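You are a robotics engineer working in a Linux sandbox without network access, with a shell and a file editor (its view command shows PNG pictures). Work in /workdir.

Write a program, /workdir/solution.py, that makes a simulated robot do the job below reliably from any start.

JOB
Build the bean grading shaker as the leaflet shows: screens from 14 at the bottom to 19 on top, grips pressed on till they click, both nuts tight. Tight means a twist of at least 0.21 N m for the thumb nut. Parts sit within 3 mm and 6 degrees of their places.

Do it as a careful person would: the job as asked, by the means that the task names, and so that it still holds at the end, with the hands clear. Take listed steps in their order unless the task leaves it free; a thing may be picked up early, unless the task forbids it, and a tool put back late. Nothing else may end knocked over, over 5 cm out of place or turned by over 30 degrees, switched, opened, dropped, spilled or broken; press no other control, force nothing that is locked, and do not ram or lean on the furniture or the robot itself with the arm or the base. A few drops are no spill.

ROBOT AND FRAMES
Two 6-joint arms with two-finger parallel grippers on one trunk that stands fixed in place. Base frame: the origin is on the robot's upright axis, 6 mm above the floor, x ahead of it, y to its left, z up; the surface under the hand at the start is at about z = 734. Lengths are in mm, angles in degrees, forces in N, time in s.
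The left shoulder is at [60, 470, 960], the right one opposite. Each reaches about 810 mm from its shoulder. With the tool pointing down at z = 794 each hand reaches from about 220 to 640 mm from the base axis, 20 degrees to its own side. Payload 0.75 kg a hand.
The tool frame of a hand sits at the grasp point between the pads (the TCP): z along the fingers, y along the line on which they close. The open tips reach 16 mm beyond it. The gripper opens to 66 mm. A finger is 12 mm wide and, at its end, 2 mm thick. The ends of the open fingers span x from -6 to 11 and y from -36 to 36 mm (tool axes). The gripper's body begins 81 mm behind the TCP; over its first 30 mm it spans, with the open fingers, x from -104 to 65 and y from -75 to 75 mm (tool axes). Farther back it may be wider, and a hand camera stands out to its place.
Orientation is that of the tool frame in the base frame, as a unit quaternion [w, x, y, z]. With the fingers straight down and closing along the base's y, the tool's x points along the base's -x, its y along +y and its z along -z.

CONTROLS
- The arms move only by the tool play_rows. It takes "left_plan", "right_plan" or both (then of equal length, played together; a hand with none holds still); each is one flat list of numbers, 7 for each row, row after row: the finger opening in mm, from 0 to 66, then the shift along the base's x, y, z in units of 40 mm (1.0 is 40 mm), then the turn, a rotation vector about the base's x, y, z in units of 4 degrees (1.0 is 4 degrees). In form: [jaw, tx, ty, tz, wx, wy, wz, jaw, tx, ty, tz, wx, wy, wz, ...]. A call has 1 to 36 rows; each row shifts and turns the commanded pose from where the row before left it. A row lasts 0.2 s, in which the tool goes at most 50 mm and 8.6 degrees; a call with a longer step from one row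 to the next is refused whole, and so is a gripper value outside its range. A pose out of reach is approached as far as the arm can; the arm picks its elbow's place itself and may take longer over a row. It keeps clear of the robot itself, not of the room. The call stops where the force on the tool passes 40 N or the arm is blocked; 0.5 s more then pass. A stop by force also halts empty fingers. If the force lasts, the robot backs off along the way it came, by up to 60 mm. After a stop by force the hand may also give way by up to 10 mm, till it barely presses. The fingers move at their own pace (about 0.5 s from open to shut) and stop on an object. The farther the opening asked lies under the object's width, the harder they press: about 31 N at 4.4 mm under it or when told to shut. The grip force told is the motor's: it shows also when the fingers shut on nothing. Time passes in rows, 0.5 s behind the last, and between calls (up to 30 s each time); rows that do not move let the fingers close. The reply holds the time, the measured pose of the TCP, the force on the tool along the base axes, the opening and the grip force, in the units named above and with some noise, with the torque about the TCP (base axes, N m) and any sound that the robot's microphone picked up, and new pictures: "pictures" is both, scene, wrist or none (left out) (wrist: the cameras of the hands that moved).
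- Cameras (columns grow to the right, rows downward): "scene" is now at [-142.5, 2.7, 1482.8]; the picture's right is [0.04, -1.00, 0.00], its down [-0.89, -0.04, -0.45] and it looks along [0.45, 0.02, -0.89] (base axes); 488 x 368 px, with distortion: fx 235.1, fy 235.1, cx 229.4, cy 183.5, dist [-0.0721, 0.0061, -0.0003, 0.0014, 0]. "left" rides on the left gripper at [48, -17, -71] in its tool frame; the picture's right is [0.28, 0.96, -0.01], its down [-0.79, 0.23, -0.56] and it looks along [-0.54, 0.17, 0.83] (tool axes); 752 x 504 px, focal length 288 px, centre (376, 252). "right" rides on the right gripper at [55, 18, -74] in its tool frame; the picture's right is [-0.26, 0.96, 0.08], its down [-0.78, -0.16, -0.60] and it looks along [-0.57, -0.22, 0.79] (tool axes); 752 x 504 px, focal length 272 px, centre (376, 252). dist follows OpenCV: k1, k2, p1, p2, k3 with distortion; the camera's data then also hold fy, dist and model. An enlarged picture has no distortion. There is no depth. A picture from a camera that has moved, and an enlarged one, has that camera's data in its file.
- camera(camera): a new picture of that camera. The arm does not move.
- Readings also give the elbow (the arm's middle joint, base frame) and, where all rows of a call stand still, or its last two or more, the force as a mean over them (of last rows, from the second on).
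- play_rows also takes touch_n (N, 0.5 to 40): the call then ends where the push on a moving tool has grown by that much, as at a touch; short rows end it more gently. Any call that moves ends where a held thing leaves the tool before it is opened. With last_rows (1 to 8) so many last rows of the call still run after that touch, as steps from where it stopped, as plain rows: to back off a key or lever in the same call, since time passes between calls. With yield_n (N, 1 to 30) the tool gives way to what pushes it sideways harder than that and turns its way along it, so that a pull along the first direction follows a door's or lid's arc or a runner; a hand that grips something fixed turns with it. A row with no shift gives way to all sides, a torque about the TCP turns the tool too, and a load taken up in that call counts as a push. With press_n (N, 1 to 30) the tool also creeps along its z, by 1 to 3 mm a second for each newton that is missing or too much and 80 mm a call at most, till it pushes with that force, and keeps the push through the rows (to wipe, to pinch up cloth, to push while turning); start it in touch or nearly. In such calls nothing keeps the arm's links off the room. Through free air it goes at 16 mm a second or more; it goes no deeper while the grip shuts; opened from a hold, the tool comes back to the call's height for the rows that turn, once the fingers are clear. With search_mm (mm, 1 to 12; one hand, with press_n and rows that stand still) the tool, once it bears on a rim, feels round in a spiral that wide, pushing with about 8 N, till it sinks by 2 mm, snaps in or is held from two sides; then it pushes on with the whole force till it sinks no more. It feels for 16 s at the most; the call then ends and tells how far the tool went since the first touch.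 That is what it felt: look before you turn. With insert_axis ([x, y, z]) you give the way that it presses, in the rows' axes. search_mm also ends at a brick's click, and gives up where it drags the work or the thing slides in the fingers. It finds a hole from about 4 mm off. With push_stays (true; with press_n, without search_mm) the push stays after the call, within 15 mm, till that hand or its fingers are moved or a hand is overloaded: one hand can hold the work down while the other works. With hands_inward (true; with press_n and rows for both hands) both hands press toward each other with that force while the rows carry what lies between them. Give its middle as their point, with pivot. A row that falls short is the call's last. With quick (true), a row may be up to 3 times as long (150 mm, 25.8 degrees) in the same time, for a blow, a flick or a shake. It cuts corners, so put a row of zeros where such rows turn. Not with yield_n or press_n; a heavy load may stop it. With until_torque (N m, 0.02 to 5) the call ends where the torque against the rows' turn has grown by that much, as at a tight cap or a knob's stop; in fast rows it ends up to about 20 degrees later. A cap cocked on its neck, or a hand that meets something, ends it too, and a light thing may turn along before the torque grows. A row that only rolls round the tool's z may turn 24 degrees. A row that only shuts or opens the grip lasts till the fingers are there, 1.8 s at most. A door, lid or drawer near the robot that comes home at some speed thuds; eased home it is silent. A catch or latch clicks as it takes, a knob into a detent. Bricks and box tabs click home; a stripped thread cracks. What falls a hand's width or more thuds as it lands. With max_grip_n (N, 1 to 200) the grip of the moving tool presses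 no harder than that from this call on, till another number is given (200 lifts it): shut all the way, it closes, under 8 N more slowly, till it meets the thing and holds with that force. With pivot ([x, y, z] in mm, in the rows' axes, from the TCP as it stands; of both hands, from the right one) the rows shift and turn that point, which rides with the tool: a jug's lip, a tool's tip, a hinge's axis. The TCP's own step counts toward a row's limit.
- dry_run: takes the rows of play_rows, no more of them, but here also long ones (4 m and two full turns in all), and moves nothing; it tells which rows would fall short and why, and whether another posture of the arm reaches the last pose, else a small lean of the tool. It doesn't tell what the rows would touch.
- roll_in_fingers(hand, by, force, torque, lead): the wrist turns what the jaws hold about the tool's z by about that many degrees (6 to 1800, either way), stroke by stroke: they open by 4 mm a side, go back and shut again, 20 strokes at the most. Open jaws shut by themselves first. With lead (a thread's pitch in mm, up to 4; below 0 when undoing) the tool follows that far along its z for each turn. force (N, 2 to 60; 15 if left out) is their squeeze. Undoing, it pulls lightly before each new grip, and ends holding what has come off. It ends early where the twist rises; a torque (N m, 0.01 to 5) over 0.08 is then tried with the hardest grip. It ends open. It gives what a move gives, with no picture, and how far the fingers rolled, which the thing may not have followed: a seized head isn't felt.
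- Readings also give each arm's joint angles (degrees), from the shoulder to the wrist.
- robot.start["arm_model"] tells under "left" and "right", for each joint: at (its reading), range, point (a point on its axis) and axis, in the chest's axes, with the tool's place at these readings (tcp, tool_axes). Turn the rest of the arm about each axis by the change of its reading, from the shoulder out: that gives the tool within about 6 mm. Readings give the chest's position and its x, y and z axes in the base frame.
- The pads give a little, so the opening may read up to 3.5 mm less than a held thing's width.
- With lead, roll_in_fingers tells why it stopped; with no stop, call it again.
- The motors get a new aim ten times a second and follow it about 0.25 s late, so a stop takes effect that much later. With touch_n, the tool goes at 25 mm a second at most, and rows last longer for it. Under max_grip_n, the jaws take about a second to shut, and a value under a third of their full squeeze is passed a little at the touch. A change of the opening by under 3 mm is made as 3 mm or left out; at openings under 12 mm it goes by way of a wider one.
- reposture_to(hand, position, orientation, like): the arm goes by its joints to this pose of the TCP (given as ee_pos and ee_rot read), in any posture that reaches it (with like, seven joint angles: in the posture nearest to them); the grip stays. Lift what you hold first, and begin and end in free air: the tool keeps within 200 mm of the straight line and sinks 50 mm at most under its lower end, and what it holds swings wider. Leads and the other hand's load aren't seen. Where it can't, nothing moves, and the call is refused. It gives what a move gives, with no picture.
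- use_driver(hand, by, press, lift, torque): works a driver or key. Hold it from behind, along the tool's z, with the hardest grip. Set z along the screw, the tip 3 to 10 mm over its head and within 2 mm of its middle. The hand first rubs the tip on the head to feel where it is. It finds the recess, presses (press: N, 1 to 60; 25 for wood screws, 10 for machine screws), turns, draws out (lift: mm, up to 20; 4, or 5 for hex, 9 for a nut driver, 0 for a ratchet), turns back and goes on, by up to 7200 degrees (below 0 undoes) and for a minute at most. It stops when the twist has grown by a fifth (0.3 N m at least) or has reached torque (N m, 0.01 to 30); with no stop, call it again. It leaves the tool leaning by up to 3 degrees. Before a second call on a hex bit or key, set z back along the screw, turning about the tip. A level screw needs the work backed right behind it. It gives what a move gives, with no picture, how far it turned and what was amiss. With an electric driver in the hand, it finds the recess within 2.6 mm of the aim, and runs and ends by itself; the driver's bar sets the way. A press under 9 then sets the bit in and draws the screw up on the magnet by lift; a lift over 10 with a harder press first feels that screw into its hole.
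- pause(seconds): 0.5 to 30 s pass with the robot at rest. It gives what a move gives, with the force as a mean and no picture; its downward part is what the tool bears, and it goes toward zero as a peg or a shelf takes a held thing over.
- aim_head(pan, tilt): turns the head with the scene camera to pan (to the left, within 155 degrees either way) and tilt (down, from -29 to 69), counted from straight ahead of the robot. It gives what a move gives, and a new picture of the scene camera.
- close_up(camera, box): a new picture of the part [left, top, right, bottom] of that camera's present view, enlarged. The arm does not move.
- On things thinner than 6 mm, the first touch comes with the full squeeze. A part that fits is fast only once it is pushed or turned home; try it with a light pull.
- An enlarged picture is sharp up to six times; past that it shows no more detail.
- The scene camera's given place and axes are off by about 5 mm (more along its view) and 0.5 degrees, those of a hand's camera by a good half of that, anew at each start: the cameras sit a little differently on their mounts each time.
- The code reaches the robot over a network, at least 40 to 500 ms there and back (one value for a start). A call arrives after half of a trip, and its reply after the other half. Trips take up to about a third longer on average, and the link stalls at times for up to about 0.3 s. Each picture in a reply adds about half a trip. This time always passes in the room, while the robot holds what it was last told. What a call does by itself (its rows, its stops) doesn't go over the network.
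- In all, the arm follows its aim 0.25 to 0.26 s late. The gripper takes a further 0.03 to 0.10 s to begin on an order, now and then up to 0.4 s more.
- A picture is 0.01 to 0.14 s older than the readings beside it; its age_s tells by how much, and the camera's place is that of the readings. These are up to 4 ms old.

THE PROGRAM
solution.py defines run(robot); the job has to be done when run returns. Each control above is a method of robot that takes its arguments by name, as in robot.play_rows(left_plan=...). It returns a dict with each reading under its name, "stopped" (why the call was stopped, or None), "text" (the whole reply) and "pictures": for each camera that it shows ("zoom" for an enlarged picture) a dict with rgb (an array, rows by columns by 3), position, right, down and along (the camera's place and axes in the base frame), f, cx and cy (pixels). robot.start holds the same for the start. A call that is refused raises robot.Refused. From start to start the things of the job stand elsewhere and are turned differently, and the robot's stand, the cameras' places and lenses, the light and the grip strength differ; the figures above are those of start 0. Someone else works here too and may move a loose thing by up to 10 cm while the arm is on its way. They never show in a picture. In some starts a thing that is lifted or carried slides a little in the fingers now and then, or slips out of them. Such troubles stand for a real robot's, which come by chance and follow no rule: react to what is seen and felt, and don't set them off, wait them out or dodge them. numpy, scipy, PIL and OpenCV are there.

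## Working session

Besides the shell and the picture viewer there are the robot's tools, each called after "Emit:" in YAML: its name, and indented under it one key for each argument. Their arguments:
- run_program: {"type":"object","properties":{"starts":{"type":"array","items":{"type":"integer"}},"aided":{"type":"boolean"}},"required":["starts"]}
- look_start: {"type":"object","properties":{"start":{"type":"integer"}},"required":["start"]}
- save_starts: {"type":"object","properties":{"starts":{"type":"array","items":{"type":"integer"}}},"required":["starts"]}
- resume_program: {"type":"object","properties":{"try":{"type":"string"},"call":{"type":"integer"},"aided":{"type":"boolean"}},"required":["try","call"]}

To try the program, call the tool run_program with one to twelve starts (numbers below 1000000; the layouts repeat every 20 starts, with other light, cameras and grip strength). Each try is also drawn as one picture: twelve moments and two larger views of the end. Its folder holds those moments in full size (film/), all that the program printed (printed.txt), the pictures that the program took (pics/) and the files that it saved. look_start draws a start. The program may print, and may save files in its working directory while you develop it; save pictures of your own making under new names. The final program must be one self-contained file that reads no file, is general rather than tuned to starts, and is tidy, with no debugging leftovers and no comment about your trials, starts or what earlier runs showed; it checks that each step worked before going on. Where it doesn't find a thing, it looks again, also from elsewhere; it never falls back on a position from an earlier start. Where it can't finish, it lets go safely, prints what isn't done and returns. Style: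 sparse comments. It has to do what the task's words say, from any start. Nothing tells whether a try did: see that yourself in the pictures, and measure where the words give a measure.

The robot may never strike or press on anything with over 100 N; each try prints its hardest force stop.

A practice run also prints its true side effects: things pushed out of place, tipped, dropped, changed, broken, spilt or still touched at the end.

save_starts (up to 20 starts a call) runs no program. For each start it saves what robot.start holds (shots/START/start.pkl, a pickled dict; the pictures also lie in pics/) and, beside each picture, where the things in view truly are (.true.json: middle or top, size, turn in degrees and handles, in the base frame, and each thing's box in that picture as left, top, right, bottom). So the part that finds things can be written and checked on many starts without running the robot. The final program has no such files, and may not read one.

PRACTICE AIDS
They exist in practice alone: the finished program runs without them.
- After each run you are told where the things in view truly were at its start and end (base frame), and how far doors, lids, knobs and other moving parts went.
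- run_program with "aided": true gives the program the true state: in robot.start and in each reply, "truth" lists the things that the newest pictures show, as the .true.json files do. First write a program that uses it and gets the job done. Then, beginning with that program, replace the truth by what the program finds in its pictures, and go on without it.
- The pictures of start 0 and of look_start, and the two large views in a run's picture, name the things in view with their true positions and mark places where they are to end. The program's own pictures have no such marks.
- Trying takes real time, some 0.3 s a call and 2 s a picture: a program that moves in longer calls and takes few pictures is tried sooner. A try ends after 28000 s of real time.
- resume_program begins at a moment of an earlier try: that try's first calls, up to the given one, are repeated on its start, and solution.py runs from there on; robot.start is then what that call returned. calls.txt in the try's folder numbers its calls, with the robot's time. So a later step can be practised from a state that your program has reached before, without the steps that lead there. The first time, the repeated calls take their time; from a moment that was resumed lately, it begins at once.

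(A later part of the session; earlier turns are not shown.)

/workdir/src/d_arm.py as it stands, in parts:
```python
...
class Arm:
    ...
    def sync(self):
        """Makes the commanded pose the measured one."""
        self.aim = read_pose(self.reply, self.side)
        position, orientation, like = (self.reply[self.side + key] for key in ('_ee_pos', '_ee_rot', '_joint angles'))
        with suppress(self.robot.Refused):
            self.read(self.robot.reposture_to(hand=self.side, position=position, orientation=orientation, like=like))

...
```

View /tmp/m.png

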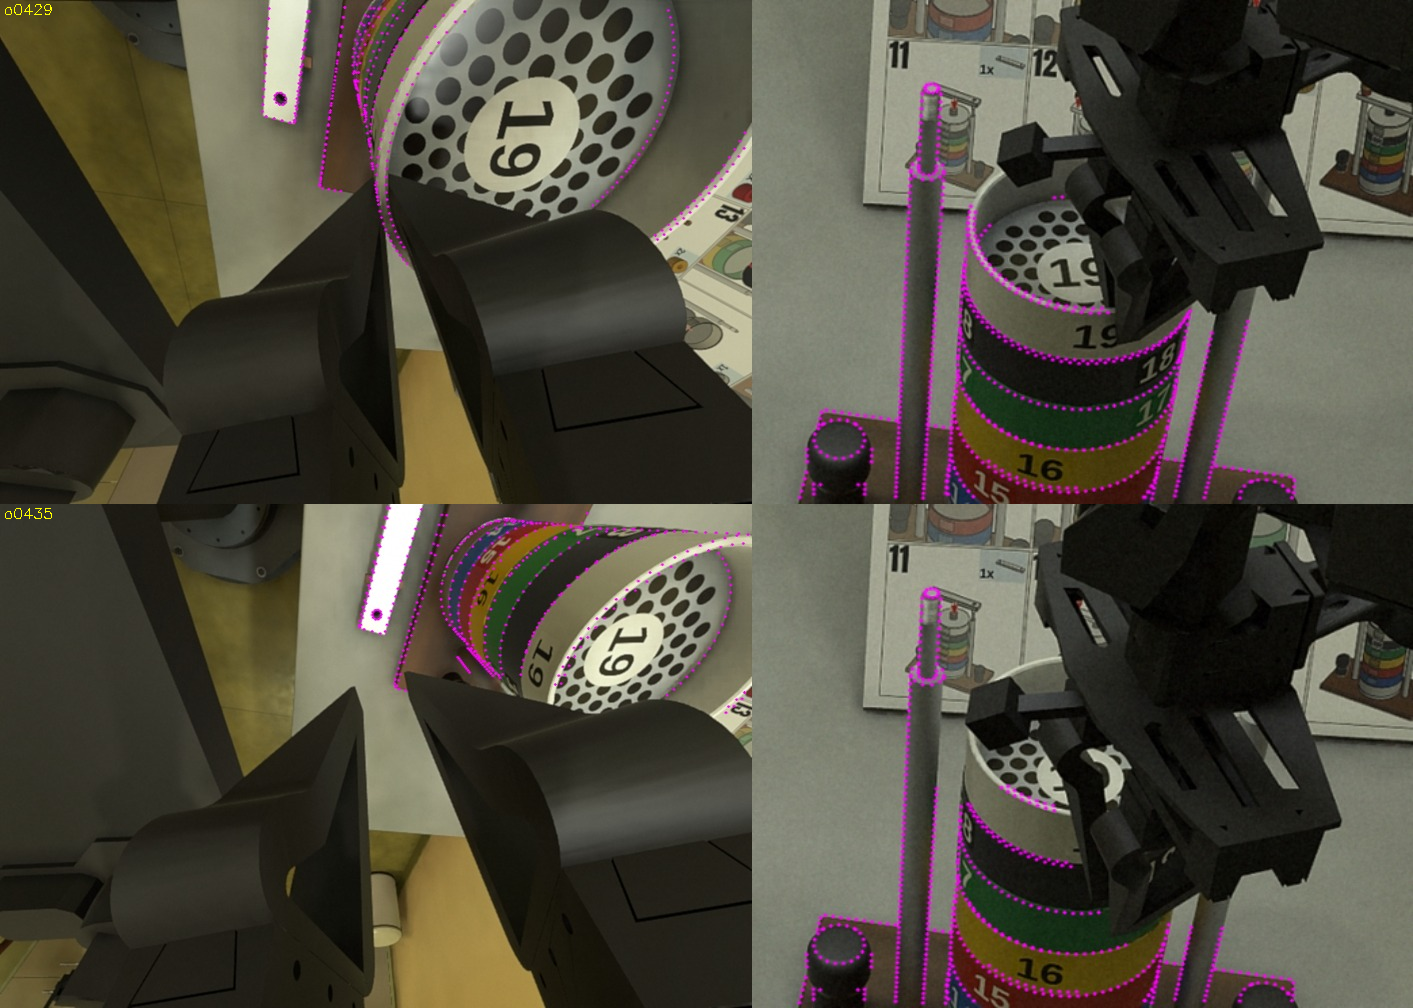

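```bash
cd /workdir && for s in 21 13 7 20; do echo "== $s"; grep -B1 STEP runs/019_start$s/printed.txt | grep -oE "SEAT.*" | sed 's/SEAT //; s/-0\.0/0/g' | tr '\n' '|'; echo; grep -E "shut" runs/019_start$s/printed.txt | awk '{printf "%s/%s ",$5,$6}'; grep survey runs/019_start$s/printed.txt; done;  awk '/#209 .*STEP/,/#279 .*STEP/' runs/019_start7/printed.txt | sed -E 's/ t[0-9]+ w[0-9]+ +/ /; s/ M \[.*//; s/-0\.0/0/g' | cut -c1-150 | head -40
```

```text
== 21
[0.8 0.4 -0.6] [-1.4 -0.6]|[0.0 -0.2 -0.3] [-0.1 0]|[-0.9 0.4 -0.6] [0.7 -0.3]|[0.5 -0.4 -0.6] [-0.7 0.2]|[-1.3 -0.8 -1.0] [0.1 -0.2]|[-1.0 0.1 -1.6] [0.1 0.1]|[-0.2 0.1 -1.1] [0.3 0.2]|[0.1 -0.2 -2.8] [-0.1 0.1]|[-0.5 -0.4 -3.3] [-0.3 0.0]|[-0.2 -0.3 -4.4] [-0.4 -0.1]|[0.7 -0.4 -2.7] [0 -0.3]|[-0.2 0 -1.9] [-0.2 0.3]|[0.1 -0.3 -2.4] [-0.1 -0.6]|
28.0/28.0 28.0/27.9 28.0/27.9 2.4/28.2 2.4/27.9 1.8/28.1 2.1/27.9 2.4/28.1 2.4/28.4 1.4/27.8 21.0/27.9 23.4/27.8 16.4/27.7 16.4/27.6 #35 t102 w116 survey 16 scale 0.9643 [6, 6]
== 13
[-0.1 0.1 -0.5] [-0.1 0.0]|[0.8 -0.5 -0.9] [-0.4 0.0]|[1.1 -0.4 -1.3] [0.1 0]|[0.1 -0.2 -0.9] [-0.5 0.1]|[-0.1 0.2 -1.4] [-0.3 -0.6]|[0.4 -0.4 -3.1] [0.2 0.4]|[0.9 -0.3 -3.1] [0.2 0.5]|[0.1 0.7 -3.4] [-0.2 0.5]|[0.2 0.2 -3.7] [-0.4 0]|[0.3 0.4 -4.1] [0.1 -0.1]|[0.9 0.7 -2.8] [-0.1 -0.1]|[-0.7 0.2 -2.1] [-0.4 0.2]|[0.7 0.2 -2.2] [-0.4 0.5]|
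29.8/32.7 29.8/33.2 2.6/33.1 2.0/33.2 2.2/33.2 2.2/33.0 2.4/32.9 2.0/32.9 2.6/33.2 22.1/32.6 24.8/33.3 16.2/33.0 16.2/33.2 #37 t100 w117 survey 16 scale 1.0120 [6, 7]
== 7
[0.1 0.3 -0.3] [-0.5 -0.5]|[-0.1 0 0.1] [0.2 0.1]|[1.1 -0.4 -1.9] [0.0 -0.2]|[0.2 -1.0 -0.7] [-0.3 0.5]|[0.1 -0.9 -1.2] [-0.1 0]|[-2.9 -0.6 -1.1] [-0.1 0.0]|[-0.6 -0.1 -1.7] [0.8 -0.4]|[1.6 0.1 -2.3] [0.2 -0.8]|[-0.1 -0.5 -3.2] [-0.1 -0.1]|[0.4 0.1 -4.4] [0.7 0.2]|[0.3 -0.5 -2.7] [0.2 0.0]|
30.0/32.8 30.0/33.1 29.6/33.3 2.4/33.3 2.0/33.3 2.4/32.8 2.4/32.7 2.4/32.9 2.4/33.1 2.4/32.5 2.4/32.9 22.4/33.3 25.2/33.0 16.0/33.0 16.8/32.5 17.2/33.3 16.8/33.0 #35 t92 w112 survey 16 scale 1.0256 [6, 6]
== 20
[-0.1 0.2 0.4] [-0.8 0.3]|[-1.5 0.3 2.2] [0.0 0.8]|[-1.4 0 1.4] [0.5 0.1]|[0.0 -0.8 -0.2] [-0.4 0.3]|[-0.7 -0.4 -0.5] [0.0 -0.1]|[1.5 -1.4 -1.8] [-0.3 0.1]|[2.0 -0.9 -2.4] [-0.8 0.0]|[0.1 -0.3 -2.7] [0.3 0.2]|
30.1/32.9 30.1/32.9 30.0/33.5 2.9/32.9 2.2/32.6 2.5/32.9 2.1/33.1 2.1/32.9 2.4/33.1 2.5/32.8 1.9/33.1 2.2/33.3 2.4/32.8 #37 t102 w114 survey 16 scale 1.0290 [6, 7]
#209 ==== STEP 5 screen 16 pics 68 base [434.0 32.3 738.0]
#209 PICK screen 16 [702.4 170.9 738.0] left lean -44
#212 see 1.00 tool [-0.1 -0.1 0.2][0.2 -0.1 -0.1] part [0.2 0.3 0.0][0 0.0 0.0] base [0.0 0.0]
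#215 settle 2 [0.5 0.5 0.6][0.2 -0.2 -0.1] q [-29 60 60 51 34 104] b [0 0.2 -0.1 -0.3 0 0.2]
#216 shut 2.4 32.7
#218 see 0.81 tool [0.6 -0.7 0.7][-0.1 0 -0.1] part [5.3 -2.5 -3.3][-2.2 -0.5 -0.2] base [0.0 0.0]
#221 see 0.76 tool [-0.5 -0.7 0][0.0 -0.1 -0.1] part [1.1 0.2 1.0][0.8 0.3 0] base [0.2 -0.3]
#225 see 0.81 tool [0.0 0.1 -0.4][0.0 0.0 0.1] part [2.0 0.1 -2.3][0.1 -2.1 0] base [0.1 0.2] SEAT [1.5 0.1 10.5] [-2.0 0]
#233 settle 8 [0.0 -0.4 -1.2][0 0.1 0] q [-65 36 80 46 71 73] b [0.0 0 0 -0.1 0.1 -0.1]
#234 push 0 miss [0.1 -0.1 1.5][-0.1 0.1 -0.1] F [-1 -3 4]
#235 push 0 miss [0.5 -0.6 3.8][-0.1 -0.1 -0.1] F [-0 -5 7]
#237 see 0.82 tool [0.2 -0.1 0.1][0 0 0] part [0.5 -0.5 0.1][-0.7 0.1 0] base [-0.2 -0.1] SEAT [1.3 -1.3 1.2] [0 0.9]
#243 see 0.95 tool [0.2 0.3 0.2][0 0.0 0] part [-4.8 3.2 0.9][5.6 4.2 0] base [-0.1 0.1] SEAT [-3.4 1.9 2.1] [4.2 -4.7]
TROUBLE the screen 16 does not sit right
#250 PICK screen 16 [430.6 34.1 843.1] left lean -44
#252 see 0.92 tool [-0.3 -0.5 0.1][0.1 0.0 0.0] part [0.3 -0.2 0][0 0 -1.9] base [-0.1 -0.2] SEAT [-3.0 1.8 2.1] [4.0 -4.9]
#256 settle 2 [0.0 -0.2 0.1][0.2 0.0 -0.2] q [-64 39 77 46 72 79] b [-0.1 0.2 -0.1 -0.2 0.0 0]
#257 shut 2.4 32.9
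#261 see 0.93 tool [0.2 0.2 -0.2][0 0.1 0.1] part [4.0 -1.0 -3.6][-3.0 0.6 0.2] base [0.1 0.1]
#263 see 0.91 tool [0 -0.4 0.2][0.1 0.1 0.0] part [0.9 -0.2 -0.5][-0.3 0.5 0.0] base [0 -0.1]
#267 see 0.96 tool [-0.3 0.0 -0.1][-0.1 -0.2 0] part [0.0 0.1 0.5][0.7 0.7 0] base [0.3 0.3] SEAT [-0.2 0.5 13.7] [0.4 -0.7]
#269 settle 2 [0.1 0.4 -0.2][0.1 0.0 0.1] q [-66 38 81 50 72 70] b [0 0.2 -0.2 0 0.0 -0.2]
#270 push 0 miss [0.2 -0.3 1.7][0 0.0 0.0] F [-1 -0 4]
#271 push 0 miss [0.6 -0.7 1.5][-0.1 -0.3 -0.1] F [1 -2 5]
#273 see 0.95 tool [0.4 -0.1 0][-0.1 0.0 0.0] part [-1.8 0.5 2.2][0.7 -0.8 0.1] base [-0.2 -0.1] SEAT [-0.5 -0.3 0.8] [-1.0 -0.5]
#279 see 0.97 tool [0.1 0.2 0.4][0.0 0.1 0] part [-2.4 -0.3 -1.9][-0.6 0.9 0] base [0 0.0] SEAT [-2.9 -0.6 -1.1] [-0.1 0.0]
#279 ==== STEP 6 screen 17 pics 92 base [434.0 32.2 738.0]
```

```bash
cd /workdir && awk '/#283 .*STEP/,/#348 .*STEP/' runs/019_start13/printed.txt | sed -E 's/ t[0-9]+ w[0-9]+ +/ /; s/ M \[.*//; s/-0\.0/0/g' | cut -c1-150 | head -40; cat runs/019_start*/printed.txt | grep -oE "settle [0-9]" | sort | uniq -c
```

```text
#283 ==== STEP 7 screen 18 pics 91 base [451.2 -67.0 738.0]
#283 PICK screen 18 [404.4 279.6 738.0] left lean 56
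#286 see 0.95 tool [-0.5 0.3 0.1][-0.4 0 0.1] part [0.3 -0.7 0][0.0 0.0 -0.2] base [0.0 0.0]
#288 settle 1 [0.0 -0.2 1.5][-0.2 -0.1 0] q [-48 51 81 49 87 -138] b [0 0.2 0.0 -0.1 0 0.0]
#289 shut 2.0 32.9
#291 see 0.88 tool [0.3 0.3 -0.1][0 0.1 0.0] part [-0.3 -3.7 0.6][-0.8 0.7 0] base [0.0 0.0]
#293 see 0.90 tool [1.0 -0.7 -0.7][0.0 0 0.1] part [0.0 0.2 0.7][0.5 -0.8 0] base [0.4 -1.0]
#297 see 0.91 tool [-0.5 1.1 1.0][0.0 0.1 -0.2] part [-1.6 -0.3 -2.2][-0.1 3.2 0] base [-0.3 0.9] SEAT [-2.5 -0.2 11.1] [3.5 0.1]
#305 settle 8 [-0.9 0.6 -4.0][-0.2 0.0 0.1] q [-67 48 53 58 46 -75] b [0 0.0 0.3 0.1 0 -0.3]
#306 push 0 miss [-0.2 -0.8 2.1][-0.2 -0.3 0] F [-8 18 0]
#307 push 0 miss [-0.3 -0.6 3.8][-0.2 -0.6 -0.1] F [1 -6 6]
#309 see 0.91 tool [0.1 -0.1 0.3][-0.1 0.2 0] part [5.9 -0.2 2.8][1.3 -3.7 1.0] base [-0.1 0.1] SEAT [6.2 -1.2 3.9] [-4.1 -1.0]
#313 see 0.85 tool [0.1 -0.2 -0.6][-0.1 -0.3 0.0] part [-2.5 -4.6 -2.6][-3.1 -0.3 0] base [0.1 -0.1] SEAT [-1.9 -4.9 8.0] [-0.5 3.0]
#318 settle 5 [-0.4 0.1 0.4][0.3 0.0 0.1] q [-66 48 51 48 49 -65] b [-0.1 0.0 0.0 -0.3 0.1 0.1]
#319 push 0 miss [-0.8 0.1 1.1][0.3 0.1 -0.2] F [0 -5 4]
#320 push 0 miss [-0.6 -0.7 2.4][0.3 -0.1 -0.3] F [-0 -3 4]
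#322 see 0.86 tool [0.2 -0.2 -0.3][0.0 0 0] part [4.0 4.2 2.8][3.4 -0.9 0] base [0.2 -0.1] SEAT [3.8 3.6 2.3] [-1.0 -3.7]
#327 see 0.86 tool [1.2 -0.3 -0.5][0.1 -0.1 0] part [0.6 -2.0 -2.8][-2.3 1.9 0] base [1.0 0.1] SEAT [-0.5 -1.9 8.5] [2.1 2.1]
#328 settle 1 [-0.3 0.1 -0.3][-0.1 0.1 0.0] q [-67 46 55 51 46 -69] b [0 -0.1 -0.1 -0.1 0.0 0.1]
#329 push 0 miss [0.8 0.8 3.8][-0.2 -0.1 0.2] F [2 -3 4]
#331 see 0.84 tool [-0.9 0.5 -0.3][0.0 -0.1 0.1] part [-2.5 0.7 0.0][-0.4 0.1 0.0] base [-0.8 0] SEAT [-1.9 2.0 5.7] [-0.1 0.6]
#336 see 0.84 tool [-0.4 0 -0.5][-0.1 0.0 0] part [-0.2 0.1 0][0.0 0.0 0] base [-0.5 0.0] SEAT [0.4 0.6 12.4] [0.2 0.1]
#338 settle 2 [-0.4 -0.2 -0.4][0.1 -0.1 -0.1] q [-67 47 52 51 48 -67] b [0.1 0.1 -0.1 -0.3 -0.1 0.3]
#339 push 0 miss [0.1 -0.1 0.8][0.2 0.1 0.1] F [1 -3 3]
#340 push 0 miss [0.6 0.0 -0.8][0.4 0.2 0.2] F [-0 1 3]
#342 see 0.97 tool [-0.4 0.2 0.4][0 -0.1 0] part [0.2 0.2 0.2][0.3 0.0 0.0] base [-0.1 0.0] SEAT [0.3 0.7 -3.0] [0.1 -0.6]
#348 see 0.92 tool [-0.1 0.3 0.4][0.1 0.0 0] part [0.1 0.1 -0.4][-1.1 -0.3 0.0] base [0.4 0.1] SEAT [0.1 0.7 -3.4] [-0.2 0.5]
#348 ==== STEP 8 screen 19 pics 112 base [451.5 -67.0 738.0]
     41 settle 1
     30 settle 2
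     20 settle 3
     10 settle 4
      5 settle 5
      2 settle 6
      3 settle 7
     34 settle 8
```

```bash
cd /workdir && cp -r src /tmp/src_v1
grep -B3 -A6 "push 5" runs/019_start{13,21}/printed.txt | sed -E 's/^[^#]*#/#/; s/ t[0-9]+ w[0-9]+ +/ /; s/ M \[.*//; s/-0\.0/0/g; s/tool.*SEAT/SEAT/' | cut -c1-120 | head -40
```

```text
#55 push 0 miss [0.5 -0.6 2.9][-0.2 0.1 0.1] F [-16 15 10]
#56 push 0 miss [0.5 -0.6 3.8][-0.1 0 0.2] F [-12 10 10]
#58 see 0.93 SEAT [-0.1 -0.1 1.3] [-0.1 0]
#59 push 5 miss [-0.1 0.1 1.2][-0.1 -0.1 0.1] F [-1 3 12]
#60 push 10 miss [0.0 0.1 1.2][0.2 0 -0.1] F [-6 5 16]
#61 play_rows ['heard: snap']
#61 push 15 miss [-0.2 0.5 0.4][0.6 -0.5 0.2] F [5 -2 22]
#62 push 0 miss [-0.3 0.4 -0.7][0.2 -0.5 0] F [-7 3 3]
#67 see 0.90 SEAT [-0.1 0.1 -0.5] [-0.1 0.0]
#67 ==== STEP 1 grip pics 29 base [450.6 -67.0 738.0]
--
#93 push 0 miss [0.6 0.2 2.8][0.2 0.2 -0.1] F [-15 -4 7]
#94 push 0 miss [0.3 0.1 3.5][0.3 -0.1 0] F [7 -2 6]
#96 see 0.86 SEAT [0.4 0.3 1.0] [0 -0.3]
#97 push 5 miss [0.1 0.0 0.8][0.0 0.1 0] F [-3 -2 12]
#98 play_rows ['heard: snap']
#98 push 10 miss [-0.1 -0.3 -0.2][-0.3 -0.3 -0.1] F [4 0 16]
#99 push 0 miss [-0.2 -0.3 -1.1][-0.2 -0.2 0] F [-11 -0 2]
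#104 see 0.82 SEAT [0.8 -0.5 -0.9] [-0.4 0.0]
#104 ==== STEP 2 catch pan pics 38 base [450.8 -67.3 738.0]
#104 PICK catch pan [318.6 135.0 738.0] right lean 48
--
#51 push 0 miss [-0.6 -1.6 2.5][-0.4 -0.2 -0.1] F [-2 2 5]
#52 push 0 miss [0.0 -1.8 10.9][-0.5 0.1 0.1] F [-20 14 18]
#54 see 0.86 SEAT [0 -0.6 7.8] [-0.8 -2.3]
#55 push 5 miss [0.2 0.1 8.1][0.0 0.1 -0.1] F [-16 14 21]
#56 play_rows ['heard: snap']
#56 push 10 miss [0.2 2.0 -0.6][0.6 -0.5 -0.2] F [-3 5 18]
#57 push 0 miss [0.2 1.9 -1.7][0.4 -0.3 -0.6] F [-14 9 4]
#62 see 0.84 SEAT [0.8 0.4 -0.6] [-1.4 -0.6]
#62 ==== STEP 1 grip pics 28 base [434.0 -23.8 738.0]
#62 PICK grip [349.2 -356.5 750.0] right lean -96
--
#101 push 0 miss [-0.2 -0.3 0.5][-0.2 -0.2 0.2] F [-10 -6 3]
#102 push 0 miss [0.8 0.1 3.6][0.2 -0.1 -0.2] F [-13 -8 9]
#104 see 0.92 SEAT [0.3 0.2 1.3] [0.4 -0.3]
#105 push 5 miss [0.0 -0.1 1.3][0.0 -0.1 0.1] F [1 -2 12]
#106 push 10 miss [0 -0.1 1.2][-0.1 0 0.0] F [-0 -3 18]
#107 play_rows ['heard: snap']
#107 push 15 miss [-0.3 -0.4 0.3][-0.3 -0.2 0.0] F [3 0 22]
```

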